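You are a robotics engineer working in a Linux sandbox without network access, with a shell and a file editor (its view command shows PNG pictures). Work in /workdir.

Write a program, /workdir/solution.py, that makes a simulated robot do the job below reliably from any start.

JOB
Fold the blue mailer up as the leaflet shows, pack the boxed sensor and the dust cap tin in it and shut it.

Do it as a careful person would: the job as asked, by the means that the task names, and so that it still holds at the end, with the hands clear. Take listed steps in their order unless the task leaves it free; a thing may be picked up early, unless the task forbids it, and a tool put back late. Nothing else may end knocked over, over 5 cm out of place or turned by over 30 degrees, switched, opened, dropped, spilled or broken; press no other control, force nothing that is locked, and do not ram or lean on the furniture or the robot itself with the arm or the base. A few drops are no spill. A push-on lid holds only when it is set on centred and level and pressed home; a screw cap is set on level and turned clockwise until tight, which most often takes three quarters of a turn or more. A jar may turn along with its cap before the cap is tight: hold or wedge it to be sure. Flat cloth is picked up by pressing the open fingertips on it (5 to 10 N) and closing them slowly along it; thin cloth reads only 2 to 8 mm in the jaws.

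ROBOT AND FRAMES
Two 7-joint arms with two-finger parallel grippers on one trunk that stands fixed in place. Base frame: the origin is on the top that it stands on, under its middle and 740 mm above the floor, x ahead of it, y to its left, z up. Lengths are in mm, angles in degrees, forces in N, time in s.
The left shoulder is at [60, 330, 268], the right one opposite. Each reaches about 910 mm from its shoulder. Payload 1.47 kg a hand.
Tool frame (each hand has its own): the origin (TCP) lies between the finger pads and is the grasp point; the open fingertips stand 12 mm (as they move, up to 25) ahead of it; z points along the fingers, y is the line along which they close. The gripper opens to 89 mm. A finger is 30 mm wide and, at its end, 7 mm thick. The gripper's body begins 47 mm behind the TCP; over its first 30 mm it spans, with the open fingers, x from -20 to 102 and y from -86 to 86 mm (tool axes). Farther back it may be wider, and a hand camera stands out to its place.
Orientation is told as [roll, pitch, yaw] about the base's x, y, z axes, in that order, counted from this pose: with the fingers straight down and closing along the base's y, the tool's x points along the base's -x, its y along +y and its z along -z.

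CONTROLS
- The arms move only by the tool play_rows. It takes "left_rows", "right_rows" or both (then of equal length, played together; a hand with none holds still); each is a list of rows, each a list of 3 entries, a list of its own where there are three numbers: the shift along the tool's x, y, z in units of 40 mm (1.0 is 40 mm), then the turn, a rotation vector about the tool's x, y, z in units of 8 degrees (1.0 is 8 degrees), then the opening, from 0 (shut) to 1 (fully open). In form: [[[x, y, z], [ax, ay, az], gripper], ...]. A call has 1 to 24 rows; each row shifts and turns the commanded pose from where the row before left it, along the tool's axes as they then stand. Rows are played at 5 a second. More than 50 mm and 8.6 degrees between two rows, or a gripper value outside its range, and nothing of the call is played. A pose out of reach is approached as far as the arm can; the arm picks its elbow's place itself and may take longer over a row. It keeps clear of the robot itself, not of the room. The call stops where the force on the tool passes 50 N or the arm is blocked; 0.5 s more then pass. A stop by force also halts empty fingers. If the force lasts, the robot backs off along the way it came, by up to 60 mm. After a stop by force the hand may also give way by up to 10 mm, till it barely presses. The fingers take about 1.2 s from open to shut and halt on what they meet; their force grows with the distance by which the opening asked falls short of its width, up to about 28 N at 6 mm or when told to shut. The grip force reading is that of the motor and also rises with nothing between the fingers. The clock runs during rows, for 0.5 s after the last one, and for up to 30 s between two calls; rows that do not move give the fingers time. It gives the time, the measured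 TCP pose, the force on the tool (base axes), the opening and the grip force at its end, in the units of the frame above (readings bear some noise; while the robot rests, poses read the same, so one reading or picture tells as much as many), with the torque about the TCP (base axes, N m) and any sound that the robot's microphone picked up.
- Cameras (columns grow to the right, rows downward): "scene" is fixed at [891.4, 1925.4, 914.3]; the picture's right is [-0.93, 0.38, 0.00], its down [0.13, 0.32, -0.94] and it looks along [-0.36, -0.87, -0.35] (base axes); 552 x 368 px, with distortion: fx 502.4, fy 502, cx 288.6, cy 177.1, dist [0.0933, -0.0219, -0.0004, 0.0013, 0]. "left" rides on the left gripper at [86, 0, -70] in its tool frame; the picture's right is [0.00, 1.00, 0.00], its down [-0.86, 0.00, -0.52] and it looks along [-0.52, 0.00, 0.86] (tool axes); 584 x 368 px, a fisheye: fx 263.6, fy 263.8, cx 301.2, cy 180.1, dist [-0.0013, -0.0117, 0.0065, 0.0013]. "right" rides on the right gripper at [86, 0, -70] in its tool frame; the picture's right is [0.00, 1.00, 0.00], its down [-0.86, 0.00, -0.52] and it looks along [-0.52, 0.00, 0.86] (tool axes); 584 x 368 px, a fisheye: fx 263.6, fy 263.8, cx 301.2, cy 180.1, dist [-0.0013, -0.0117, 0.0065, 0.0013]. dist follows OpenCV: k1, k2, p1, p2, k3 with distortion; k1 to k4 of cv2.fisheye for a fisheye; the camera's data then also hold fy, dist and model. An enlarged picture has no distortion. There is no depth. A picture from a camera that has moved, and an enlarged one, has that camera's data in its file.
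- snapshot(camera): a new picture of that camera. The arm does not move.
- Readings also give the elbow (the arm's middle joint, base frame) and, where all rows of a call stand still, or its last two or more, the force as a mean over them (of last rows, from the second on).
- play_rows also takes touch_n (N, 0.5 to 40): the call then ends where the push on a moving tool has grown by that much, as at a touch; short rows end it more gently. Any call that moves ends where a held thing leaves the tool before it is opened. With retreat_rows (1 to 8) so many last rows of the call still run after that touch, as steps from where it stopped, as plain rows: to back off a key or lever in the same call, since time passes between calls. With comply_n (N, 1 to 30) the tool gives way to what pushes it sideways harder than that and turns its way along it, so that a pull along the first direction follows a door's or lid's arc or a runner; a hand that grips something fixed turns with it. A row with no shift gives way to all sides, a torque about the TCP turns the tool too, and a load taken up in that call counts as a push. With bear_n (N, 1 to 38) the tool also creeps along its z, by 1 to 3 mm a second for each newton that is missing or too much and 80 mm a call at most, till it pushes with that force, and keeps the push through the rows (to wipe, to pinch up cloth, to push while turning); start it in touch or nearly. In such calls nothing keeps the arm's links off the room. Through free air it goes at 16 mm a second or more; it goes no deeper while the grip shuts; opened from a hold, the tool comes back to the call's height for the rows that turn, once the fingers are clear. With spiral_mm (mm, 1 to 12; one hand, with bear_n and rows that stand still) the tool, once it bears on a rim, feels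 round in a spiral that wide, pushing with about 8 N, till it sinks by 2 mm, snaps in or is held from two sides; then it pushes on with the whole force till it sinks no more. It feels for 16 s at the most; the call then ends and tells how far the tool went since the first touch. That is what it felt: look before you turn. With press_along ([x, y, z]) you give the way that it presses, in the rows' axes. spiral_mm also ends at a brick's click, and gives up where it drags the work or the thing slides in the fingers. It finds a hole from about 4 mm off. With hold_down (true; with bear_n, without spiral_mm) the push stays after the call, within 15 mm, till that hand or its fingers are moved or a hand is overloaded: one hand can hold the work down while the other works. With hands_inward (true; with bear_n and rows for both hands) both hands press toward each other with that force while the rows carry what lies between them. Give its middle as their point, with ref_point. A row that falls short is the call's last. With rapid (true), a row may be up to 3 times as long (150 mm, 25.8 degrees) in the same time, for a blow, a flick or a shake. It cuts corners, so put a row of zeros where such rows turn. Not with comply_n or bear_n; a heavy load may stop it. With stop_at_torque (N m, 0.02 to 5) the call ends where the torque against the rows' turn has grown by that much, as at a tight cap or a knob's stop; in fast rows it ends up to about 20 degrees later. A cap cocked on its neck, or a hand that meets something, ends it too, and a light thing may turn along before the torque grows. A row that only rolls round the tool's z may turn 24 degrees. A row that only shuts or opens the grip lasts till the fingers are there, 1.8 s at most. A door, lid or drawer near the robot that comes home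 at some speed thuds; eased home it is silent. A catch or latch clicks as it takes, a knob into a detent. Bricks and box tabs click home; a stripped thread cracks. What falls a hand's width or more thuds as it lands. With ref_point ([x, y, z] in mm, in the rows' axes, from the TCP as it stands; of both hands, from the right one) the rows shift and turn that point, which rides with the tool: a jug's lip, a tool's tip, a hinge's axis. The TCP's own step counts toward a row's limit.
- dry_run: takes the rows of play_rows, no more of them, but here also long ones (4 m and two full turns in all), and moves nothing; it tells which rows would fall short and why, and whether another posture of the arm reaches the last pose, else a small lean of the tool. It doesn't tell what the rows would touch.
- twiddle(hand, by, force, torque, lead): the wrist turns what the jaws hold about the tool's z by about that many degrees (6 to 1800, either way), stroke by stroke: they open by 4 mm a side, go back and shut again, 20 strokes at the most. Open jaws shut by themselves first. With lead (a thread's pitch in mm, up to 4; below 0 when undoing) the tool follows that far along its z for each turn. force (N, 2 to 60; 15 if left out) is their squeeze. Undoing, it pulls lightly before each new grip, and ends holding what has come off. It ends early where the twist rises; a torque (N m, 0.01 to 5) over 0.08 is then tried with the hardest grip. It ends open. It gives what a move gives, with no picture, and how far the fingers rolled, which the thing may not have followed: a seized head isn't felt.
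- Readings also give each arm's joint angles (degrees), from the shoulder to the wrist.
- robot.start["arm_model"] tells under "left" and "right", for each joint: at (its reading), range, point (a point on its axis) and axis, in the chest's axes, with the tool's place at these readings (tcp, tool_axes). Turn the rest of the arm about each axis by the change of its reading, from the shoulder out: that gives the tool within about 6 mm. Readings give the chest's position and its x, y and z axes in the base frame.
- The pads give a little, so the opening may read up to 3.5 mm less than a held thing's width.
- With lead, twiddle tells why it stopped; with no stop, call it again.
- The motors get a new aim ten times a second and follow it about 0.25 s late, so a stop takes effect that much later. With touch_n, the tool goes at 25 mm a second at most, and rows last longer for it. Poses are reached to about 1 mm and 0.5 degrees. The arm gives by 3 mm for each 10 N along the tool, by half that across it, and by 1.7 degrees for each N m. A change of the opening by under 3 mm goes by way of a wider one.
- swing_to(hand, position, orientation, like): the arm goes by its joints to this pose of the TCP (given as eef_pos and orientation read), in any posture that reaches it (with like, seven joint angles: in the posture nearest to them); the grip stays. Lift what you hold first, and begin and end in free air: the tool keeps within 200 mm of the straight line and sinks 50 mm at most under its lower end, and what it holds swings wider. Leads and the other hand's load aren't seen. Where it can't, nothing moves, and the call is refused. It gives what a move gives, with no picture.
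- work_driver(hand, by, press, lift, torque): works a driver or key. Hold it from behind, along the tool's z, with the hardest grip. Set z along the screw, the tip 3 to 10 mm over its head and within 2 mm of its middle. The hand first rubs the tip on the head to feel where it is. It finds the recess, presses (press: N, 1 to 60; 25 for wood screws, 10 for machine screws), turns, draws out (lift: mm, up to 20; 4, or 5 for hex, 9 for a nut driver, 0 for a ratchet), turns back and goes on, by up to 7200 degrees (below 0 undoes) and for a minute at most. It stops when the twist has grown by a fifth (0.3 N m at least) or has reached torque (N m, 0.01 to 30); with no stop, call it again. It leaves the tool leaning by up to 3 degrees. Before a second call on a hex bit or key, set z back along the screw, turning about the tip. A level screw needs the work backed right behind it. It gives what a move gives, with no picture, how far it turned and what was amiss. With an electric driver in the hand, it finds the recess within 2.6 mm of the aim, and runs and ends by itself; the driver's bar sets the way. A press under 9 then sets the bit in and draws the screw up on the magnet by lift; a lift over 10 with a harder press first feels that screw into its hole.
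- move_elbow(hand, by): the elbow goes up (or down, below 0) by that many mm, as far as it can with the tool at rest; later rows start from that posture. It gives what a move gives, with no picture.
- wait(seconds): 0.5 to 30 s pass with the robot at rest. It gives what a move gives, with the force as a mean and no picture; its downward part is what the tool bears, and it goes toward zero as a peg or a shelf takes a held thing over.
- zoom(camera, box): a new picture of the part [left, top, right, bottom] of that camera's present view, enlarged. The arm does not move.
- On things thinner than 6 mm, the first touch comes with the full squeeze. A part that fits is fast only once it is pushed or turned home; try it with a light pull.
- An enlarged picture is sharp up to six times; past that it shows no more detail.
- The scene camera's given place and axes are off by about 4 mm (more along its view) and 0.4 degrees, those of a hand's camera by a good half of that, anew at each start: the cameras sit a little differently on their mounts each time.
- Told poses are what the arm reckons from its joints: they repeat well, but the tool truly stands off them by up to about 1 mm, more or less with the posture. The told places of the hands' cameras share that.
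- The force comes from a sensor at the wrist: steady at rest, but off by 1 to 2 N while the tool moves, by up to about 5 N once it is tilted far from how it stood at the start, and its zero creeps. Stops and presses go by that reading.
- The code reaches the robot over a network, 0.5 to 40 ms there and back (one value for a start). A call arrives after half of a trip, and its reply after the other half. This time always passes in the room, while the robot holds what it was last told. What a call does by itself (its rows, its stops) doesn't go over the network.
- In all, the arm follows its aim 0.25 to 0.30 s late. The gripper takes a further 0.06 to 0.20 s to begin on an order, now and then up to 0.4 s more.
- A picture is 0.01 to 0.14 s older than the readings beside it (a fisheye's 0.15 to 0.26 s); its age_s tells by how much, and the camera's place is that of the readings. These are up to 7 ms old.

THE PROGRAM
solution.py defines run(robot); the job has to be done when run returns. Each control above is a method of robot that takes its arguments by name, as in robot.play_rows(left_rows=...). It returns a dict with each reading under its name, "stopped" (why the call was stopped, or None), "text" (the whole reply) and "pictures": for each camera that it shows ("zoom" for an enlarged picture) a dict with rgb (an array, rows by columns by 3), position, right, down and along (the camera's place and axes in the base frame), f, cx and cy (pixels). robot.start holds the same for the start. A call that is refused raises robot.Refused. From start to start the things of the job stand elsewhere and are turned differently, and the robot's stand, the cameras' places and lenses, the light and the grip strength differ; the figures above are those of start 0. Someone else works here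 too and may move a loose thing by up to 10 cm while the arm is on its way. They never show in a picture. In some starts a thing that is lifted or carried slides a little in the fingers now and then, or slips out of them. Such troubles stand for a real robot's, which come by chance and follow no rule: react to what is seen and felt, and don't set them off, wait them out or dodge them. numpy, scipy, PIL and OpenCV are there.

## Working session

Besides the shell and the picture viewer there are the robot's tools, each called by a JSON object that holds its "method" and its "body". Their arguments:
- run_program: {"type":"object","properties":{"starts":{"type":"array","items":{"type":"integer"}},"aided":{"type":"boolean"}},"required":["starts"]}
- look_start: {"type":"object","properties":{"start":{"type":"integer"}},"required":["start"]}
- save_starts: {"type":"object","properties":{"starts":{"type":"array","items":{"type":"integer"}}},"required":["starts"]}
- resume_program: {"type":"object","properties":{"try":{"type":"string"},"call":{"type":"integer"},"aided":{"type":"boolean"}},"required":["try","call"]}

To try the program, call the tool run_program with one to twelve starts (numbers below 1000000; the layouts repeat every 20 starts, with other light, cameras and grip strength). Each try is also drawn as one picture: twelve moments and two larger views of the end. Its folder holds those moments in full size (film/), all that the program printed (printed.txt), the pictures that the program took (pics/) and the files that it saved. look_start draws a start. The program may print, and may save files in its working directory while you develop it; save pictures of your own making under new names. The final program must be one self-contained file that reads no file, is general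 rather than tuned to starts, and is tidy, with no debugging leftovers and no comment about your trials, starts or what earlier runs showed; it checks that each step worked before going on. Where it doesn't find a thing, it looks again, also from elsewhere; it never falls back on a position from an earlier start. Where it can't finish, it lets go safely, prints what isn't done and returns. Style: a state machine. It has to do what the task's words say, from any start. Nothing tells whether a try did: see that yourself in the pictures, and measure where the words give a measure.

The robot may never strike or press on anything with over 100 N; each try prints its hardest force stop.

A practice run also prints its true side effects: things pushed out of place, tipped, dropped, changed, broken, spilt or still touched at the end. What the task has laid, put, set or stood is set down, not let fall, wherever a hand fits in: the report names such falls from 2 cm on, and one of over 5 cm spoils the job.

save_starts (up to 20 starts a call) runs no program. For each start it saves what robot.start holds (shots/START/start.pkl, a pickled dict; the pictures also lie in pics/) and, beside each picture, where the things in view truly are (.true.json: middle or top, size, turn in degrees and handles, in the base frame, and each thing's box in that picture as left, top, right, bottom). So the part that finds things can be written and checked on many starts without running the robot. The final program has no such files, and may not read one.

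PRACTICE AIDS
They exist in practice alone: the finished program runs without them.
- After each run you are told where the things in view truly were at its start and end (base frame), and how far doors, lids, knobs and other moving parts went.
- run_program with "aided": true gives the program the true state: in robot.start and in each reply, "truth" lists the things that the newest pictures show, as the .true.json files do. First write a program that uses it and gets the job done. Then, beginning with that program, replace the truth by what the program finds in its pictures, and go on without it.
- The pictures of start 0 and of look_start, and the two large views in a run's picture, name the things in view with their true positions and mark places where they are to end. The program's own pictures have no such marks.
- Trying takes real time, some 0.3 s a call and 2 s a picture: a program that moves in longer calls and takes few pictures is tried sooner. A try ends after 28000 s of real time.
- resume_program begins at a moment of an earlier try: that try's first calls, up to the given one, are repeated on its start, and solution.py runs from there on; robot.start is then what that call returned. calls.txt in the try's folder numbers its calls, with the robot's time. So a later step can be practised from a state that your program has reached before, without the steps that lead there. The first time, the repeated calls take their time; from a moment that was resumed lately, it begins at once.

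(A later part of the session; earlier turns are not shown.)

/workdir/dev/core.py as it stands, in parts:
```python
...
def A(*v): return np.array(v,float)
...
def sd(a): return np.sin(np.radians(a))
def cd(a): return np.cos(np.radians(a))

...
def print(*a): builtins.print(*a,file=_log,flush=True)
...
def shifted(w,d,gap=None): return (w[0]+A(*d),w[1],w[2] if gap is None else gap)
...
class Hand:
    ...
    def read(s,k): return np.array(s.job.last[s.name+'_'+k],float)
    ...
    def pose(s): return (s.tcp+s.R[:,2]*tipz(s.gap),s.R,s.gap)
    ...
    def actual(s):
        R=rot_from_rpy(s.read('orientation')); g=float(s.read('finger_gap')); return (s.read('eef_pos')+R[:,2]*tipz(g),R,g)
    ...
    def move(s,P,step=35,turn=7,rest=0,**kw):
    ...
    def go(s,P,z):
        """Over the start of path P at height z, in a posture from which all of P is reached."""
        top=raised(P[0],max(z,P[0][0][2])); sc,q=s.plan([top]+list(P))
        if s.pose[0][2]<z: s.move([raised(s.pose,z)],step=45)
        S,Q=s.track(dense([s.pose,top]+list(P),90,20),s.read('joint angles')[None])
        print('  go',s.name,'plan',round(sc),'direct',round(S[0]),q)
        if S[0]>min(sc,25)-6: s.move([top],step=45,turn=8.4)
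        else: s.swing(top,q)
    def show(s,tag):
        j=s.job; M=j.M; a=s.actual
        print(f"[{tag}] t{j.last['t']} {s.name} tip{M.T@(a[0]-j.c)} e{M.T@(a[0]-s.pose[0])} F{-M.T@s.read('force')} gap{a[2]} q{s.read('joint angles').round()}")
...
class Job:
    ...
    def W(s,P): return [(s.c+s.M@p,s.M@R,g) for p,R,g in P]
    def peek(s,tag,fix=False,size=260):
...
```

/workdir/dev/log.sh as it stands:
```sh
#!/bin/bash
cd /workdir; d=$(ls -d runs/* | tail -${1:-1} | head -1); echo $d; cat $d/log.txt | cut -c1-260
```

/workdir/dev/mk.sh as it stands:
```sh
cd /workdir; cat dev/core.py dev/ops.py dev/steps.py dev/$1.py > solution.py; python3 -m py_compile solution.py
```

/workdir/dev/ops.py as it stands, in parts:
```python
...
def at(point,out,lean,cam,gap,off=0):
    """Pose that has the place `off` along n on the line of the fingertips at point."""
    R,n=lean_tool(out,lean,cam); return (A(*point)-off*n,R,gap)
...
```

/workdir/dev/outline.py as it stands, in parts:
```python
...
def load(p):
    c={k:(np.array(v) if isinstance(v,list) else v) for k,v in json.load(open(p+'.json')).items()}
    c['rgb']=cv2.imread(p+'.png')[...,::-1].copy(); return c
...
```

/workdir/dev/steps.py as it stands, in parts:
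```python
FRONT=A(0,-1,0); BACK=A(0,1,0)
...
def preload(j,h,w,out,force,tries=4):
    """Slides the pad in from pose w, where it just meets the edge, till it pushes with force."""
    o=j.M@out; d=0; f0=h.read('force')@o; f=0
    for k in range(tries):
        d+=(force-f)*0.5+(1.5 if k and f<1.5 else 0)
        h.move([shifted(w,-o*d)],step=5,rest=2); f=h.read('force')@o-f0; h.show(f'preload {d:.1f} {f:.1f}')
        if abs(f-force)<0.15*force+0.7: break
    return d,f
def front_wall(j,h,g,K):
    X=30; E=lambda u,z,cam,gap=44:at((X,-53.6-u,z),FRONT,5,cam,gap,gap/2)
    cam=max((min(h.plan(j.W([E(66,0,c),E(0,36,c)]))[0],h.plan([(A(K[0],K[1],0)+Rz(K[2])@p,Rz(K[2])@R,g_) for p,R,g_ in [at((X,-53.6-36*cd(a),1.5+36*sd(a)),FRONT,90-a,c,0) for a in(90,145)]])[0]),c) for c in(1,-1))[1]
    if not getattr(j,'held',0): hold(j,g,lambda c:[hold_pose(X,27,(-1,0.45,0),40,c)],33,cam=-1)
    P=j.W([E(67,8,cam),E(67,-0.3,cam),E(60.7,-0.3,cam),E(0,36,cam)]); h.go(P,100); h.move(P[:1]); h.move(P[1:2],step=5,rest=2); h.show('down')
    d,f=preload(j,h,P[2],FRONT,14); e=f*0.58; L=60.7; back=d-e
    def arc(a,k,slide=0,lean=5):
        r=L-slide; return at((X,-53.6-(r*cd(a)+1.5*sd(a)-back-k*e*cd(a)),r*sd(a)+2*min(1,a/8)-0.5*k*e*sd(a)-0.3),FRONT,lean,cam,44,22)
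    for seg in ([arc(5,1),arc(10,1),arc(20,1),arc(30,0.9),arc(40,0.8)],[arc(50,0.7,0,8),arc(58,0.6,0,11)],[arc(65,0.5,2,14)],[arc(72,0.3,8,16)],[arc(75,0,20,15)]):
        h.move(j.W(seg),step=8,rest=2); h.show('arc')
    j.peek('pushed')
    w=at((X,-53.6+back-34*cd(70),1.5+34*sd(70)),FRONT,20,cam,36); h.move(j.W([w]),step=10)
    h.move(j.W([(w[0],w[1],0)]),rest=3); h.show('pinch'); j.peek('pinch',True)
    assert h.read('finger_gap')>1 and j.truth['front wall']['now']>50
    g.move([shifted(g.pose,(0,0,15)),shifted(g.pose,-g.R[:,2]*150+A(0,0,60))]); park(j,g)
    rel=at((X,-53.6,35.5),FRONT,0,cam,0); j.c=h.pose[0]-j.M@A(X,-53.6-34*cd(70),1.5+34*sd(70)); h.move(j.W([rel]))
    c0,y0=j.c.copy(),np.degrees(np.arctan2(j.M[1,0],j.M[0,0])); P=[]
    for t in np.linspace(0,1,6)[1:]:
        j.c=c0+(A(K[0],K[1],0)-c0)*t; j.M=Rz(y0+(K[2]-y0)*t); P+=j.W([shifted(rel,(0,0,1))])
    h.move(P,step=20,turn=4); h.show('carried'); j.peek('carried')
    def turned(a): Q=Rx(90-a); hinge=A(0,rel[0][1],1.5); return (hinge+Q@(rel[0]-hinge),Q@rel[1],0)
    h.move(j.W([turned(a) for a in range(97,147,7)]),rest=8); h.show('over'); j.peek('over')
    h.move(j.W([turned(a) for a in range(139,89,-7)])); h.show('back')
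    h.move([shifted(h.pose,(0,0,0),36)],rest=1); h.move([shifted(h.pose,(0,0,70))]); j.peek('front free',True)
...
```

View /workdir/pics/leaflet.png

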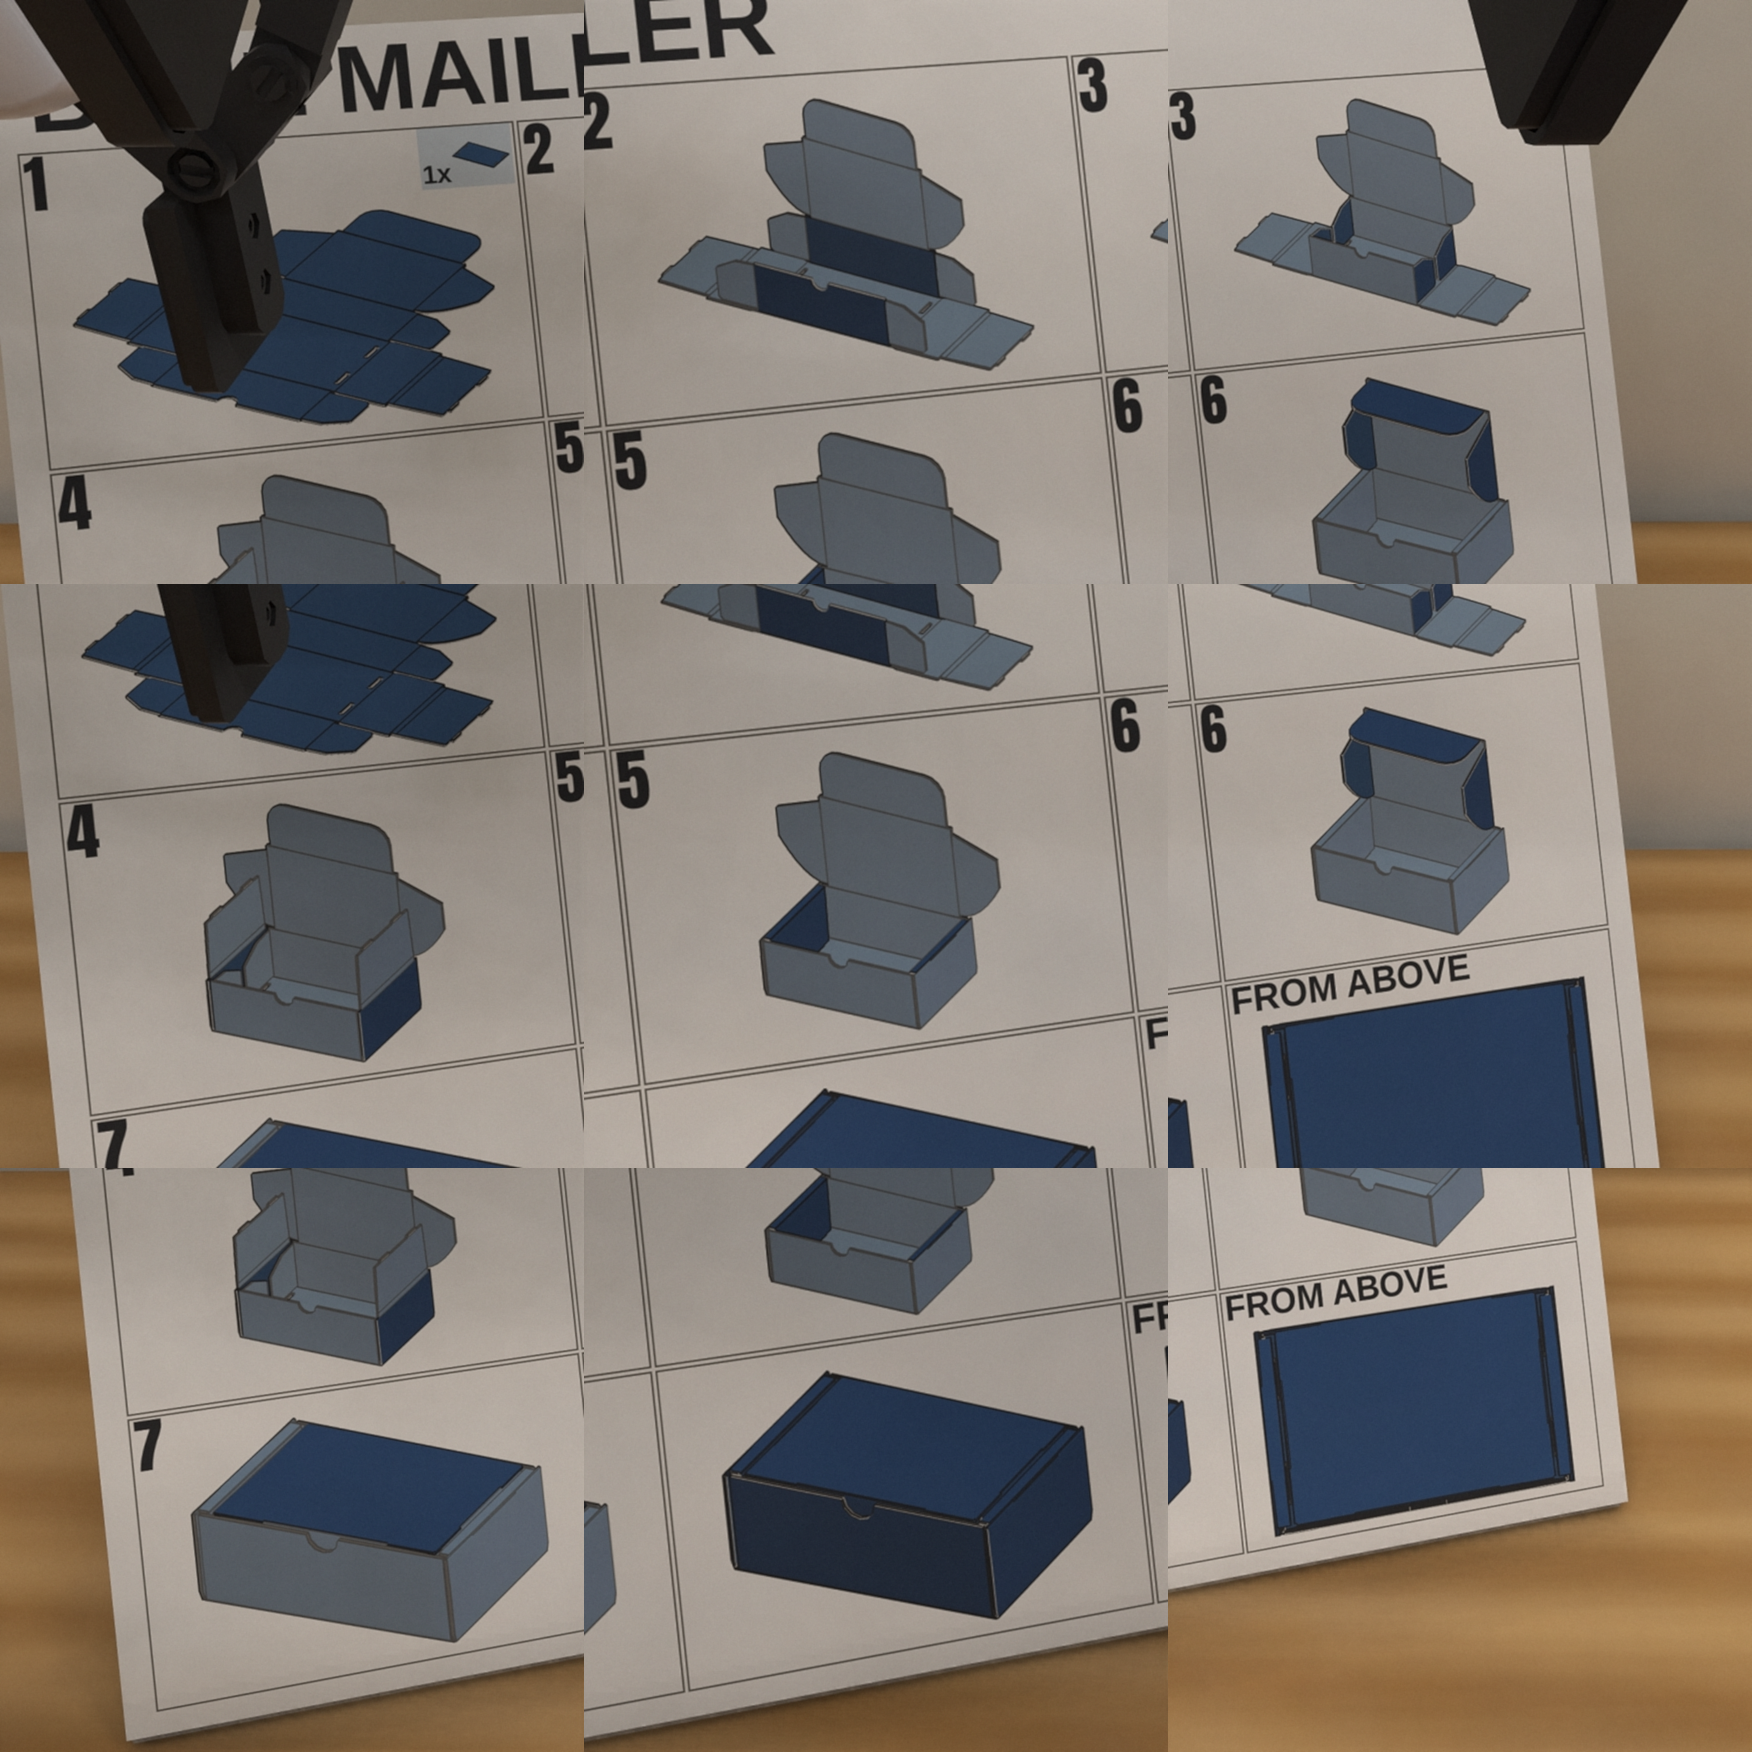

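```bash
cd /workdir; python3 - <<'E'
import re
s=open('dev/steps.py').read()
a=s.index("    P=j.W([E(67,8,cam)"); b=s.index("    h.move(j.W([(w[0],w[1],0)]),rest=3)")
s=s[:a]+'''    P=j.W([E(67,8,cam),E(67,-0.3,cam),E(60.7,-0.3,cam),E(0,36,cam)]); h.go(P,100); h.move(P[:1]); h.move(P[1:2],step=5,rest=2); h.show('down')
    d,f=preload(j,h,P[2],FRONT,17); e=(h.actual[0]-h.pose[0])@(j.M@FRONT); L=60.7; back=d-e
    def arc(a): return at((X,-53.6-(L*cd(a)-back-e*cd(a)),L*sd(a)+2*min(1,a/8)-0.4*e*sd(a)-0.3),FRONT,5,cam,44,22)
    for seg in ((5,10),(15,20),(25,30),(35,)):
        h.move(j.W([arc(a) for a in seg]),step=8,rest=2); h.show(f'arc{seg}')
    h.move([shifted(h.pose,j.M@A(0,-30,0))],step=10); j.peek('lifted',True)
    def under(a,r,lean): return at((X,-53.6-r*cd(a)-1.5*sd(a),max(7.5,1.5+r*sd(a)-1.5*cd(a))),FRONT,lean,cam,36,18)
    h.move(j.W([shifted(under(0,80,45),(0,0,20)),under(0,75,45)]),rest=2); h.show('low')
    h.move(j.W([under(5,56,45),under(15,52,45),under(30,50,45)]),step=10,rest=2); h.show('30')
    h.move(j.W([under(45,44,40),under(60,36,30),under(70,34,20)]),step=10,rest=2); h.show('70')
    w=at((X,-53.6-34*cd(70),1.5+34*sd(70)),FRONT,20,cam,0)
'''+s[b:]
open('dev/steps.py','w').write(s)
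E
sh dev/mk.sh e10; cat dev/geo.py; python3 -c "
import json;d=json.load(open('shots/0/pics/000_scene.true.json'))
d=d.get('things',d) if isinstance(d,dict) else d
for t in d[:6]: print(t)"
```

```text
# dev-only: panels, hand hull, arm capsules, drawing
import pickle,cv2,numpy as np
from scipy.spatial.transform import Rotation as Rot
src=open('/workdir/dev/lib0.py').read().split('import builtins')[0]
exec(src); exec(open('/workdir/dev/kin0.py').read())
ST=pickle.load(open('/workdir/shots/6/start.pkl','rb')); ARM={h:Arm(ST,h) for h in('left','right')}
def rect(x0,x1,y0,y1): return [(x0,y0),(x1,y0),(x1,y1),(x0,y1)]
PAN={'floor':(None,None,None,rect(-88.3,88.3,-53.6,53.6)),
 'front':('floor',(0,-53.6),(-1,0),rect(-85,85,-114.3,-53.6)),
 'back':('floor',(0,53.6),(1,0),rect(-85,85,53.6,114.3)),
 'lid':('back',(0,114.3),(1,0),rect(-76,76,114.3,218)),
 'tuck':('lid',(0,218),(1,0),[(-70.5,218),(70.5,218),(70.5,250),(64,265),(49,271),(-49,271),(-64,265),(-70.5,250)])}
for s,n in((1,'+'),(-1,'-')):
    m=lambda P,t=1:[(s*x,t*y) for x,y in P]
    ear=[(85,56.5),(130,56.5),(133.5,60),(133.5,97),(109,111.5),(85,113)]
    PAN['fe'+n]=('front',(85*s,0),(0,-s),m(ear,-1)); PAN['be'+n]=('back',(85*s,0),(0,-s),m(ear))
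    PAN['out'+n]=('floor',(88.3*s,0),(0,-s),m(rect(88.3,149.4,-55,55)))
    PAN['top'+n]=('out'+n,(149.4*s,0),(0,-s),m(rect(149.4,156.2,-50.5,50.5)))
    PAN['in'+n]=('top'+n,(156.2*s,0),(0,-s),m([(156.2,-50.5),(213.5,-47.5),(213.5,47.5),(156.2,50.5)]))
    PAN['wing'+n]=('lid',(77*s,0),(0,-s),m([(77,116),(95,122),(110,137),(122,153),(128,161),(128,192),(77,210)]))
def panels(ang,c=A(0,0,0),M=np.eye(3)):
    T={}
    for n,(par,pt,ax,poly) in PAN.items():
        if par is None: T[n]=(M,c); continue
        a=ang.get(n,ang.get(n.rstrip('+-'),0)); E=Rot.from_rotvec(A(*ax,0)*a,degrees=True).as_matrix(); p=A(*pt,1.5)
        R,t=T[par]; T[n]=(R@E,t+R@(p-E@p))
    return T
def poly_dist(P,poly):
    V=np.array(poly,float); W=np.roll(V,-1,0); d=W-V; r=P[:,None,:]-V
    t=np.clip((r*d).sum(-1)/(d*d).sum(-1),0,1); D=np.linalg.norm(r-t[...,None]*d,axis=-1).min(1)
    cr=d[:,0]*r[...,1]-d[:,1]*r[...,0]
    return np.where((cr>=0).all(1)|(cr<=0).all(1),0,D)
def panel_dist(P,T,n):
    R,t=T[n]; L=(P-t)@R
    return np.hypot(poly_dist(L[:,:2],PAN[n][3]),L[:,2]-1.5)-1.5
def prism(poly,axis,lo,hi):
    return np.array([np.insert(np.array(p,float),axis,v) for p in poly for v in(lo,hi)])
def hand_parts(gap):
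    t=tipz(gap); g=gap/2; k=np.clip(gap/88.8,0,1); ky=np.interp(gap,[0,40,88.8],[52,68,86]); kz=np.interp(gap,[0,40,88.8],[-38,-47,-66]); out={}
    for s,n in((1,'+'),(-1,'-')):
        f=lambda P:[(s*y,z) for y,z in P]
        out['pad'+n]=prism(f([(g,t),(g+6,t),(g+6,t-40),(g,t-40)]),0,-16,16)
        out['fin'+n]=prism(f([(g+6,t),(g+13,t-9),(g+30,t-58),(g+20,t-66),(g+3,t-46)]),0,-10,10)
        out['knu'+n]=prism(f([(g+20,t-55),(ky,kz+3),(ky,kz-12),(50,-55-30*k),(g+20,t-66)]),0,-8,8)
    out['body']=np.vstack([prism(rect(-25,30,-52,52),2,-47,-47),prism(rect(-38,38,-45,45),2,-150,-150)])
    out['wrist']=prism([(40*cd(a),40*sd(a)) for a in range(0,360,45)],2,-150,-215)
    out['cam']=prism([(75,-76),(95,-64),(112,-87),(92,-100)],1,-15,15)
    out['brk']=prism([(35,-115),(83,-83),(87,-93),(37,-128)],1,-6,6)
    out['dark']=prism(rect(-58,-33,-20,20),2,-120,-80)
    return out
from scipy.spatial import ConvexHull
from functools import lru_cache
@lru_cache(200)
def hand_pts(gap):
    P=[];N=[];H={}
    for n,V in hand_parts(gap).items():
        V=np.unique(V,axis=0); h=ConvexHull(V); H[n]=(V,h); q=[]
        for a,b,c in V[h.simplices]:
            m=int(max(np.linalg.norm(a-b),np.linalg.norm(a-c),np.linalg.norm(b-c))/(4 if n[:3] in('pad','fin') else 8))+1
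            q+=[(a*i+b*j+c*(m-i-j))/m for i in range(m+1) for j in range(m+1-i)]
        q=np.array(q); q=q[np.unique(np.round(q/(2.5 if n[:3] in('pad','fin') else 6)),axis=0,return_index=True)[1]]; q=np.vstack([q,V])
        P.append(q); N+=[n]*len(q)
    return np.vstack(P),np.array(N),H
def hand_world(tip,R,gap):
    P,N,H=hand_pts(round(float(gap),0)); return (P-A(0,0,tipz(gap)))@R.T+tip,N
def hits(pose,ang,c=A(0,0,0),M=np.eye(3),lim=5,skip=()):
    P,N=hand_world(*pose); T=panels(ang,c,M); out={}
    for n in list(T)+['table']:
        d=P[:,2] if n=='table' else panel_dist(P,T,n)
        for k in np.unique(N[d<lim]):
            if (k[:3],n) not in skip and (k[:3],n.rstrip('+-')) not in skip: out[(str(k),n)]=round(float(d[N==k].min()),1)
    return out
from scipy.spatial import cKDTree
def hand_gap(a,b): return cKDTree(hand_world(*a)[0]).query(hand_world(*b)[0])[0].min()
def caps(h,q):
    t,R,P,X=ARM[h].fk(q); t,R,P=t[0],R[0],P[0]; w=t-R[:,2]*247
    k=P[3]+0.25*(P[4]-P[3])
    return [(P[0]*A(1,1,0),P[0],62),(P[0],P[2],52),(P[2],P[3],55),(P[3],P[4],52),(P[4],w,50),(w,t-R[:,2]*90,48)]
def segseg(a,b,c,d): return seg_dist(a+np.linspace(0,1,14)[:,None]*(b-a),c,d).min()
def arm_gap(ql,qr): return min(segseg(a,b,c,d)-r-s for a,b,r in caps('left',ql) for c,d,s in caps('right',qr))
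POLE=[(A(0,0,0),A(0,0,60),47),(A(-10,0,110),A(-60,0,110),55),(A(-40,0,100),A(-200,0,900),20)]
def pole_gap(h,q): return min(segseg(a,b,c,d)-r-s for a,b,r in caps(h,q)[1:] for c,d,s in POLE)
def follow(h,poses,seed=None,n=48):
    """Best joint path along world poses; returns (score, qs)."""
    a=ARM[h]; tcp=lambda w:w[0]-w[1][:,2]*tipz(w[2]); mid=len(poses)//2
    q0=a.all(tcp(poses[mid]),poses[mid][1],n=n)[0] if seed is None else np.atleast_2d(seed)
    if not len(q0): return -99,None
    keep=[0]
    for i in range(1,len(q0)):
        if min(abs(q0[i]-q0[j]).max() for j in keep)>25: keep.append(i)
    q0=q0[keep[:8]]; Q=np.zeros((len(poses),)+q0.shape); S=np.full(len(q0),99.)
    for rng in (range(mid,len(poses)),range(mid,-1,-1)):
        q=q0
        for i in rng:
            q1,e=a.ik(tcp(poses[i]),poses[i][1],q,iters=14,pull=0.1); Q[i]=q1
            S=np.minimum(S,np.where((e<5e-3)&(abs(q1-q).max(1)<60),np.minimum(a.margin(q1),a.clear(q1)+10),-99)); q=q1
    i=np.argmax(np.minimum(S,30)-0.02*abs(Q[mid][:,2])-0.02*abs(Q[mid][:,4])); return S[i],Q[:,i]
def draw(ang,poses,view,size=420,scale=1.0,c=A(0,0,0),M=np.eye(3),centre=A(0,0,70),qs={},label=''):
    az,el=view; fw=-A(cd(el)*cd(az),cd(el)*sd(az),sd(el)); rt=unit(np.cross(fw,A(0,0,1))); dn=np.cross(fw,rt)
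    im=np.full((size,size,3),255,'u1'); zb=np.full((size,size),1e9); yy,xx=np.mgrid[:size,:size]
    def tri(V,col):
        d=V-centre; u=np.c_[d@rt,d@dn]*scale+size/2; z=d@fw; n=np.cross(V[1]-V[0],V[2]-V[0]); L=np.linalg.norm(n)
        G=np.c_[u,np.ones(3)]
        if L<1e-6 or abs(np.linalg.det(G))<1e-3: return
        x0,y0=np.clip(u.min(0).astype(int),0,size); x1,y1=np.clip(u.max(0).astype(int)+2,0,size)
        if x1<=x0 or y1<=y0: return
        B=np.dstack([xx[y0:y1,x0:x1],yy[y0:y1,x0:x1],np.ones((y1-y0,x1-x0))])@np.linalg.inv(G); Z=B@z; m=(B>=-1e-6).all(-1)&(Z<zb[y0:y1,x0:x1])
        zb[y0:y1,x0:x1][m]=Z[m]; im[y0:y1,x0:x1][m]=np.array(col)*(0.5+0.5*abs(n@unit(A(.3,.55,.8)))/L)
    def solid(V,col):
        for s in ConvexHull(V).simplices: tri(V[s],col)
    for n,(R,t) in panels(ang,c,M).items(): solid(prism(PAN[n][3],2,0,3)@R.T+t,{'fe':(255,200,90),'be':(255,200,90),'wi':(160,230,120),'tu':(230,160,230),'in':(250,230,170)}.get(n[:2],(240,160,90)))
    for i,(tip,R,gap) in enumerate(poses):
        for n,(V,h) in hand_pts(round(float(gap),0))[2].items(): solid((V-A(0,0,tipz(gap)))@R.T+tip,(90,90,220) if n[:3]=='pad' else (150,150,150) if n[:3] in('fin','knu','cam','dar') else (220,220,220))
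    ball=np.array([(cd(a)*cd(e),sd(a)*cd(e),sd(e)) for a in range(0,360,45) for e in(-60,0,60)])
    for a,b,r in [k for h,q in qs.items() for k in caps(h,q)[:-1]]+(POLE if qs else []): solid(np.vstack([a+ball*r,b+ball*r]),(200,215,215))
    cv2.putText(im,label,(4,14),0,0.45,(0,0,0),1); return im
def sheet(ims,cols,name='/workdir/pics/g.png'):
    ims=ims+[ims[0]*0]*(-len(ims)%cols); cv2.imwrite(name,np.vstack([np.hstack(ims[i:i+cols]) for i in range(0,len(ims),cols)]))
{'name': 'blue mailer', 'centre': [199.0, 81.0, 2.0], 'size': [176.0, 107.0, 3.0], 'yaw': 126.0, 'tilt': 0, 'foot_top_z': [0.0, 3.0], 'box': [254, 210, 302, 228]}
{'name': 'boxed sensor', 'centre': [225.0, -218.0, 10.0], 'size': [80.0, 52.0, 20.0], 'yaw': -41.0, 'tilt': 0, 'foot_top_z': [0.0, 20.0], 'box': [241, 189, 261, 198]}
{'name': 'blue mailer inside', 'top': [196.0, 79.0, 3.0], 'size': [132.0, 80.0], 'yaw': 126.0}
{'name': 'dust cap tin', 'centre': [240.0, -320.0, 9.0], 'size': [50.0, 50.0, 17.0], 'yaw': -59.0, 'tilt': 0, 'foot_top_z': [0.0, 17.0], 'box': [236, 183, 247, 190]}
{'name': 'blue mailer left front ear', 'centre': [330.0, 42.0, 2.0], 'handles': [[337.0, 26.0, 2.0]], 'moves': 'turns', 'axis': [-0.81, -0.59, 0.0], 'pivot': [318.0, 63.0, 2.0], 'now': -0.0, 'shut_open': [90.0, 0.0], 'box': [239, 216, 254, 224]}
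{'name': 'blue mailer left wall top', 'centre': [289.0, -42.0, 2.0], 'moves': 'turns', 'axis': [-0.81, -0.59, 0.0], 'pivot': [287.0, -39.0, 2.0], 'now': 0.0, 'shut_open': [90.0, 0.0]}
```

{"method": "resume_program", "body": {"try": "016_start0", "call": 21, "aided": true}}

```text
start 0: the program crashed; ended at 103 s after 36 calls; force stops 0; side effects: mailer right side is still touched; mailer right roll is still touched; mailer right inner is still touched; picture: runs/018_start0/film.png
truly, at the start (base frame, mm): blue mailer middle [199.0, 81.0, 2.0], turned 126.0 degrees; boxed sensor middle [225.0, -218.0, 10.0], turned -41.0 degrees; blue mailer inside top [196.0, 79.0, 3.0], turned 126.0 degrees; dust cap tin middle [240.0, -320.0, 9.0], turned -59.0 degrees; blue mailer left front ear middle [330.0, 42.0, 2.0], turned to -0.0 degrees (shut 90.0, open 0.0); blue mailer left wall top middle [289.0, -42.0, 2.0], turned to 0.0 degrees (shut 90.0, open 0.0); blue mailer left outer wall middle [269.0, -15.0, 2.0], turned to -0.0 degrees (shut 90.0, open 0.0); blue mailer left inner wall middle [309.0, -69.0, 2.0], turned to 0.0 degrees (shut 90.0, open 0.0); blue mailer front wall middle [267.0, 131.0, 2.0], turned to 0.0 degrees (shut 90.0, open 0.0); blue mailer left back ear middle [196.0, -55.0, 2.0], turned to 0.0 degrees (shut 90.0, open 0.0); blue mailer back wall middle [131.0, 32.0, 2.0], turned to -0.0 degrees (shut 90.0, open 0.0); blue mailer right front ear middle [202.0, 218.0, 2.0], turned to -0.0 degrees (shut 90.0, open 0.0); blue mailer right outer wall middle [129.0, 178.0, 2.0], turned to -0.0 degrees (shut 90.0, open 0.0); blue mailer left lid wing middle [123.0, -97.0, 2.0], turned to 0.0 degrees (shut 90.0, open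 0.0); blue mailer right wall top middle [110.0, 205.0, 2.0], turned to 0.0 degrees (shut 90.0, open 0.0); blue mailer lid middle [65.0, -16.0, 2.0], turned to -0.0 degrees (shut 90.0, open 0.0)
truly, at the end (base frame, mm): blue mailer middle [242.0, 13.0, 2.0], turned 140.0 degrees; boxed sensor middle [250.0, -320.0, 10.0], turned 1.0 degrees; blue mailer inside top [239.0, 10.0, 3.0], turned 140.0 degrees; dust cap tin middle [239.0, -400.0, 9.0], turned -149.0 degrees; blue mailer right wall top middle [126.0, 112.0, 1.0], turned to 0.2 degrees (shut 90.0, open 0.0); blue mailer right inner wall middle [100.0, 133.0, 2.0], turned to -0.0 degrees (shut 90.0, open 0.0); blue mailer right outer wall middle [151.0, 90.0, 2.0], turned to -0.1 degrees (shut 90.0, open 0.0); blue mailer right front ear middle [203.0, 134.0, 27.0], turned to 0.0 degrees (shut 90.0, open 0.0); blue mailer right back ear middle [106.0, 20.0, 2.0], turned to 0.1 degrees (shut 90.0, open 0.0); blue mailer front wall middle [286.0, 64.0, 28.0], turned to 62.9 degrees (shut 90.0, open 0.0); blue mailer back wall middle [187.0, -51.0, 2.0], turned to -0.0 degrees (shut 90.0, open 0.0); blue mailer right lid wing middle [58.0, -50.0, 2.0], turned to 0.0 degrees (shut 90.0, open 0.0); blue mailer lid middle [134.0, -114.0, 2.0], turned to 0.0 degrees (shut 90.0, open 0.0); blue mailer left front ear middle [368.0, -7.0, 27.0], turned to -0.0 degrees (shut 90.0, open 0.0); blue mailer left outer wall middle [333.0, -65.0, 2.0], turned to 0.0 degrees (shut 90.0, open 0.0); blue mailer left back ear middle [271.0, -121.0, 2.0], turned to 0.2 degrees (shut 90.0, open 0.0)
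truly, parts that move: blue mailer left front ear turns from 90 (shut) to 0 (open) degrees: -0 at the start, -0 to -0 on the way, -0 at the end; blue mailer left wall top turns from 90 (shut) to 0 (open) degrees: 0 at the start, 0 to 0 on the way, -0 at the end; blue mailer left outer wall turns from 90 (shut) to 0 (open) degrees: -0 at the start, -0 to 0.2 on the way, 0 at the end; blue mailer left inner wall turns from 90 (shut) to 0 (open) degrees: 0 at the start, 0 to 0 on the way, -0 at the end; blue mailer front wall turns from 90 (shut) to 0 (open) degrees: 0 at the start, 0 to 121 on the way, 62.9 at the end; blue mailer left back ear turns from 90 (shut) to 0 (open) degrees: 0 at the start, 0 to 0.2 on the way, 0.2 at the end; blue mailer back wall turns from 90 (shut) to 0 (open) degrees: -0 at the start, -0 to 0.3 on the way, -0 at the end; blue mailer right front ear turns from 90 (shut) to 0 (open) degrees: -0 at the start, -0 to -0 on the way, 0 at the end
Traceback (most recent call last):
  File "solution.py", line 286, in run
    back_wall(j,j.R,j.L)
    ~~~~~~~~~^^^^^^^^^^^
  File "solution.py", line 267, in back_wall
    cam=best_cam(j,h,path); P=j.W(path(cam)); h.go(P,100); h.move(P[:1]); h.move(P[1:2],step=5,rest=2); h.show('down')
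                                              ~~~~^^^^^^^
  File "solution.py", line 166, in go
    else: s.swing(top,q)
          ~~~~~~~^^^^^^^
  File "solution.py", line 157, in swing
    s.job.take(s.job.robot.swing_to(hand=s.name,position=tcp_of(w).tolist(),orientation=rpy_from_rot(w[1]).tolist(),like=q.tolist()))
               ~~~~~~~~~~~~~~~~~~~~^^^^^^^^^^^^^^^^^^^^^^^^^^^^^^^^^^^^^^^^^^^^^^^^^^^^^^^^^^^^^^^^^^^^^^^^^^^^^^^^^^^^^^^^^^^^^^^^^
Refused: it found no way there; nothing moved
```

```bash
cd /workdir; sh dev/log.sh
```

```text
runs/018_start0
keys True []
<start> t46.7 box [200.0, 82.0, 2.0] 126.0 tilt0 
  go left plan 25 direct -99 [ 117.3   26.8  -99.2  140.1 -141.8  -54.8  116.9]
[down] t55.7 left tip[ 30.  -98.8   2.3] e[-0.  -0.1  0.7] F[-1.1 -0.6 -2.4] gap43.6 q[  93.   31.  -73.  146. -124.  -42.  100.]
[preload 8.5 14.6] t57.2 left tip[ 29.8 -90.9   2.3] e[-0.2 -7.1  0.6] F[-1.4 14.   0. ] gap46.0 q[  96.   30.  -74.  147. -124.  -41.  102.]
[arc(5, 10)] t58.6 left tip[ 29.9 -89.6  14.3] e[-0.1 -6.6  0.6] F[-1.8 13.5  0.2] gap46.0 q[ 100.   30.  -78.  147. -127.  -42.  105.]
[arc(15, 20)] t60.0 left tip[ 30.1 -86.8  24.2] e[ 0.1 -6.2  0.8] F[-1.7 12.5 -0.6] gap45.6 q[ 104.   30.  -81.  146. -129.  -44.  107.]
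[arc(25, 30)] t61.5 left tip[ 29.9 -82.   33.5] e[-0.1 -5.3  1. ] F[-0.9 10.3 -2.4] gap45.6 q[ 107.   28.  -84.  146. -131.  -44.  110.]
[arc(35,)] t62.7 left tip[ 29.7 -79.2  37.6] e[-0.3 -5.   0.8] F[-1.9 10.4 -2.6] gap45.6 q[ 109.   28.  -85.  146. -132.  -45.  112.]
<lifted> t63.9 box [200.0, 83.0, 2.0] 126.0 tilt0 fw=13
[low] t66.3 left tip[  29.8 -116.4   20.2] e[-0.2 -0.5  0. ] F[-0.1  0.1  0.8] gap36.0 q[  41.   52.  -44.  122. -124.  -80.   79.]
[30] t68.2 left tip[ 29.9 -86.4  38.3] e[-0.1 -1.5  0.3] F[0.  2.2 2.5] gap36.8 q[  45.   46.  -45.  128. -125.  -78.   82.]
[70] t70.4 left tip[ 29.6 -50.9  39.3] e[-0.4 -1.1  0.2] F[-0.2  3.8 -0.1] gap36.8 q[  77.   21.  -59.  143. -132.  -50.  105.]
[pinch] t72.2 left tip[ 29.9 -65.3  34.1] e[-0.1 -0.   0.7] F[ 0.6  2.3 -2.5] gap2.9 q[  74.   24.  -58.  142. -131.  -51.  102.]
<pinch> t72.2 box [200.0, 83.0, 2.0] 126.0 tilt0 fw=70
  go right plan 28 direct -99 [ 10.4 -42.5  -7.8 144.6  -5.4  77.7   5.8]
[carried] t81.5 left tip[ 29.6 -53.8  36.8] e[-0.4 -0.2  0.3] F[-0.3  0.1 -1.2] gap3.2 q[ 101.   30.  -69.  132. -138.  -44.  140.]
<carried> t81.5 box [264.0, 40.0, 2.0] 138.0 tilt0 fw=89
   !! left None t: 83.2
left_eef_pos: [258.7, 77.6, 52.9]
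left_orientation: [-31.3, 0.0, 138.2]
left_force: [-0.5, 0.1, 3.5]
left_torque: [-0.04, 0.07, 0.06]
left_finger_gap: 2.9
left_grasp_force: 24.8
left_joint ang
[over] t83.2 left tip[ 29.9 -36.6  31.7] e[ 0.  -0.1 -0.2] F[-0.4 -0.3 -3.5] gap2.9 q[ 127.   64.  -77.  121. -141.  -55.  168.]
<over> t83.2 box [265.0, 41.0, 2.0] 138.0 tilt0 fw=121
   !! left None t: 84.0
left_eef_pos: [258.6, 77.4, 52.8]
left_orientation: [-31.3, 0.0, 138.1]
left_force: [-1.0, 0.3, 3.7]
left_torque: [-0.09, -0.01, -0.02]
left_finger_gap: 2.9
left_grasp_force: 24.9
left_joint a
[back] t84.0 left tip[ 29.8 -36.4  31.6] e[ 0.  -0.1 -0.2] F[-0.9 -0.4 -3.7] gap2.9 q[ 127.   64.  -77.  121. -141.  -55.  168.]
<front free> t87.2 box [242.0, 13.0, 2.0] 140.0 tilt0 fw=63
  go left plan 3 direct -99 [ 92.9 -51.2 -34.8 166.  162.5 -34.5  67.5]
[hold] t100.7 left tip[157.  -20.7   3.7] e[0. 0. 0.] F[ -8.9   0.1 -29.8] gap0.0 q[105. -29. -55. 175. 142.  -2.  79.]
  go right plan 8 direct -99 [  22.9  -48.6   48.5  162.3 -139.   -56.4 -102.7]
```

```bash
cd /workdir; cat dev/fake.py; cat dev/g3.py; python3 -c "
import pickle;s=pickle.load(open('shots/0/start.pkl','rb'));print(s['arm_model']['left'])"; cat runs/018_start0/calls.txt | cut -c1-150 | tail -40
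```

```text
# dev-only kinematic stand-in: runs solution.py, reports reach and clearances
import sys,builtins,os
exec(open('/workdir/dev/geo.py').read())
class Fake:
    class Refused(Exception): pass
    def __init__(s,n):
        import json,glob
        s.start=pickle.load(open(f'/workdir/shots/{n}/start.pkl','rb')); s.t=0; s.tr=[]
        for f in glob.glob(f'/workdir/shots/{n}/pics/*.true.json'):
            d=json.load(open(f)); s.tr+=d['things'] if isinstance(d,dict) else d
        s.start['truth']=s.tr; s.arm={h:Arm(s.start,h) for h in('left','right')}
        s.q={h:np.array(s.start[h+'_joint angles']) for h in s.arm}; s.g={h:88.8 for h in s.arm}
        s.p={h:(np.array(s.start[h+'_eef_pos']),rot_from_rpy(s.start[h+'_orientation'])) for h in s.arm}; s.n=0
    def reply(s,**k):
        s.n+=1; r={'t':round(s.t,1),'stopped':None,'text':'',**k}
        for h in s.arm: r.update({h+'_eef_pos':s.p[h][0].tolist(),h+'_orientation':rpy_from_rot(s.p[h][1]).tolist(),h+'_force':[0,0,0],h+'_torque':[0,0,0],h+'_finger_gap':s.g[h],h+'_joint angles':s.q[h].tolist(),h+'_grasp_force':0})
        return r
    def pose(s,h): p,R=s.p[h]; return (p+R[:,2]*tipz(s.g[h]),R,s.g[h])
    def check(s,h,e,W):
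        q=s.q[h]; v={'ik':-e*1000+8,'lim':s.arm[h].margin(q)-3,'self':s.arm[h].clear(q[None])[0]+10,'pole':pole_gap(h,q),'arms':arm_gap(s.q['left'],s.q['right'])-10,'table':hand_world(*s.pose(h))[0][:,2].min()+2}
        if np.linalg.norm(s.p['left'][0]-s.p['right'][0])<300: v['hands']=hand_gap(s.pose('left'),s.pose('right'))-8
        for k in v:
            if v[k]<min(0,W.get(k,0)): W[k]=round(float(v[k]))
    def play_rows(s,left_rows=None,right_rows=None,**kw):
        W={}
        for h,rows in(('left',left_rows),('right',right_rows)):
            for d,w,g in rows or []:
                assert len(rows)<=24 and np.linalg.norm(d)*40<=50.01 and np.linalg.norm(w)*8<=8.61,(d,w)
                p,R=s.p[h]; s.p[h]=p,R=p+R@np.array(d)*40,R@Rot.from_rotvec(np.array(w)*8,degrees=True).as_matrix(); s.g[h]=g*88.8
                q,e=s.arm[h].ik(p,R,s.q[h],iters=10,pull=0.05); s.q[h]=q[0]; s.check(h,e[0],W)
        s.t+=0.5+0.2*len(left_rows or right_rows)
        if W: builtins.print('WARN call',s.n,'t',round(s.t),'left' if left_rows else 'right',W,[f.name for f in __import__('traceback').extract_stack()[2:-1]][-4:])
        return s.reply()
    def swing_to(s,hand,position,orientation,like):
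        s.p[hand]=np.array(position),rot_from_rpy(orientation); s.t+=1+abs(np.array(like)-s.q[hand]).max()/40; s.q[hand]=np.array(like); return s.reply()
    def wait(s,seconds): s.t+=seconds; return s.reply()
    def snapshot(s,camera): return s.reply(pictures={camera:s.start['pictures'][camera]})
    def zoom(s,camera,box): return s.reply(pictures={'zoom':s.start['pictures'][camera]})
if __name__=='__main__':
    os.chdir('/tmp'); G={}; exec(open('/workdir/solution.py').read(),G); G['Job'].fix_=G['Job'].fix
    def fix(j):
        if not hasattr(j,'done'): j.done=1; j.fix_()
    G['Job'].fix=fix; G['preload']=lambda j,h,w,out,force,**k:(force*0.75,force); r=Fake(int(sys.argv[1])); G['run'](r); builtins.print('t',r.t,'calls',r.n)
exec(open('/workdir/dev/g2.py').read().split("if __name__")[0])
F=A(0,-1,0); B=A(0,1,0)
for K in((260,55,122),(260,80,130)):
  print('K',K)
  for out,lean in(((1,-1,0),30),((1,-2,0),30)):
    o=report(f'hold side {out}','left',[hold_pose(170,0,out,lean,1)],K)
    report(f'   back raise','right',[at((20,53.6+r*cd(a),r*sd(a)),B,l,1,44,22) for a,r,l in((0,217,5),(20,217,5),(45,215,5),(70,200,5),(90,197,5),(120,200,20),(150,200,30))],K,o)
  for cam in(1,-1): o=report(f'pinch cam{cam}','left',[pinch_pose(40,34,20,cam)],K); print(np.round(pinch_pose(40,34,20,cam)[1][:,0],1))
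  for cam in(1,-1):
    o=report(f'pinch cam{cam}','left',[pinch_pose(40,34,20,cam)],K)
    for c2 in (1,-1):
        for e in(1,-1): a,b=ear_path(-1,e,c2); report(f'   ear {e} cam{c2} {a[0][1][:,0].round(1)}','right',a+b,K,o)
        report(f'   side cam{c2}','right',[at((-216,0,0),(-1,0,0),5,c2,44,22)]+sum(roll_path(-1,c2),[]),K,o)
for c2 in(1,-1):
  for bw in (80,90):
    print('cam',c2,'back',bw)
    for w,a in zip(ear_path(-1,1,c2)[0],(0,0,0,0,25,50,78,100,115,130,145,160)): print('  ',a,hits(w,{'front':85,'back':bw,'be-':a},lim=3,skip=[('pad','be'),('pad','out'),('pad','floor')]),end='')
    print()
{'at': [40.51, -7.69, 0.84, 112.29, 0.12, 75.36, -138.67], 'range': [[-175.0, 175.0], [-116.0, 118.0], [-175.0, 175.0], [-3.0, 181.0], [-175.0, 175.0], [-95.0, 178.0], [-175.0, 175.0]], 'point': [[60.0, 330.0, 0.0], [60.0, 330.0, 0.0], [30.2, 355.5, 290.4], [69.2, 321.1, 297.4], [332.8, 89.3, 286.1], [332.8, 89.3, 286.1], [389.9, 39.0, 189.1]], 'axis': [[0.0, 0.0, -1.0], [0.6496, 0.7603, 0.0], [0.1017, -0.0869, -0.991], [0.6606, 0.7507, 0.002], [-0.7268, 0.6389, 0.2521], [0.6602, 0.7511, -0.0001], [-0.0005, 0.0005, 1.0]], 'slides': [False, False, False, False, False, False, False], 'tcp': [390.0, 39.0, 39.3], 'tool_axes': [[-1.0, -0.0002, -0.0005], [-0.0002, 1.0, -0.0005], [0.0005, -0.0005, -1.0]]}
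17 37.2 s play_rows
18 38.6 s play_rows
19 40.6 s play_rows
20 42.0 s play_rows
21 46.7 s swing_to
22 46.7 s snapshot
23 46.7 s zoom
24 53.1 s swing_to
25 54.3 s play_rows
26 55.7 s play_rows
27 57.2 s play_rows
28 58.6 s play_rows
29 60.0 s play_rows
30 61.5 s play_rows
31 62.7 s play_rows
32 63.9 s play_rows
33 63.9 s zoom
34 66.3 s play_rows
35 68.2 s play_rows
36 70.4 s play_rows
37 72.2 s play_rows
38 72.2 s zoom
39 74.2 s play_rows
40 75.2 s play_rows
41 78.8 s swing_to
42 80.0 s play_rows
43 81.5 s play_rows
44 81.5 s zoom
45 83.2 s play_rows
46 83.2 s zoom
47 84.0 s play_rows
48 86.2 s play_rows
49 87.2 s play_rows
50 87.2 s zoom
51 88.1 s play_rows
52 90.3 s play_rows
53 97.0 s swing_to
54 98.7 s play_rows
55 100.7 s play_rows
56 103.3 s play_rows
```

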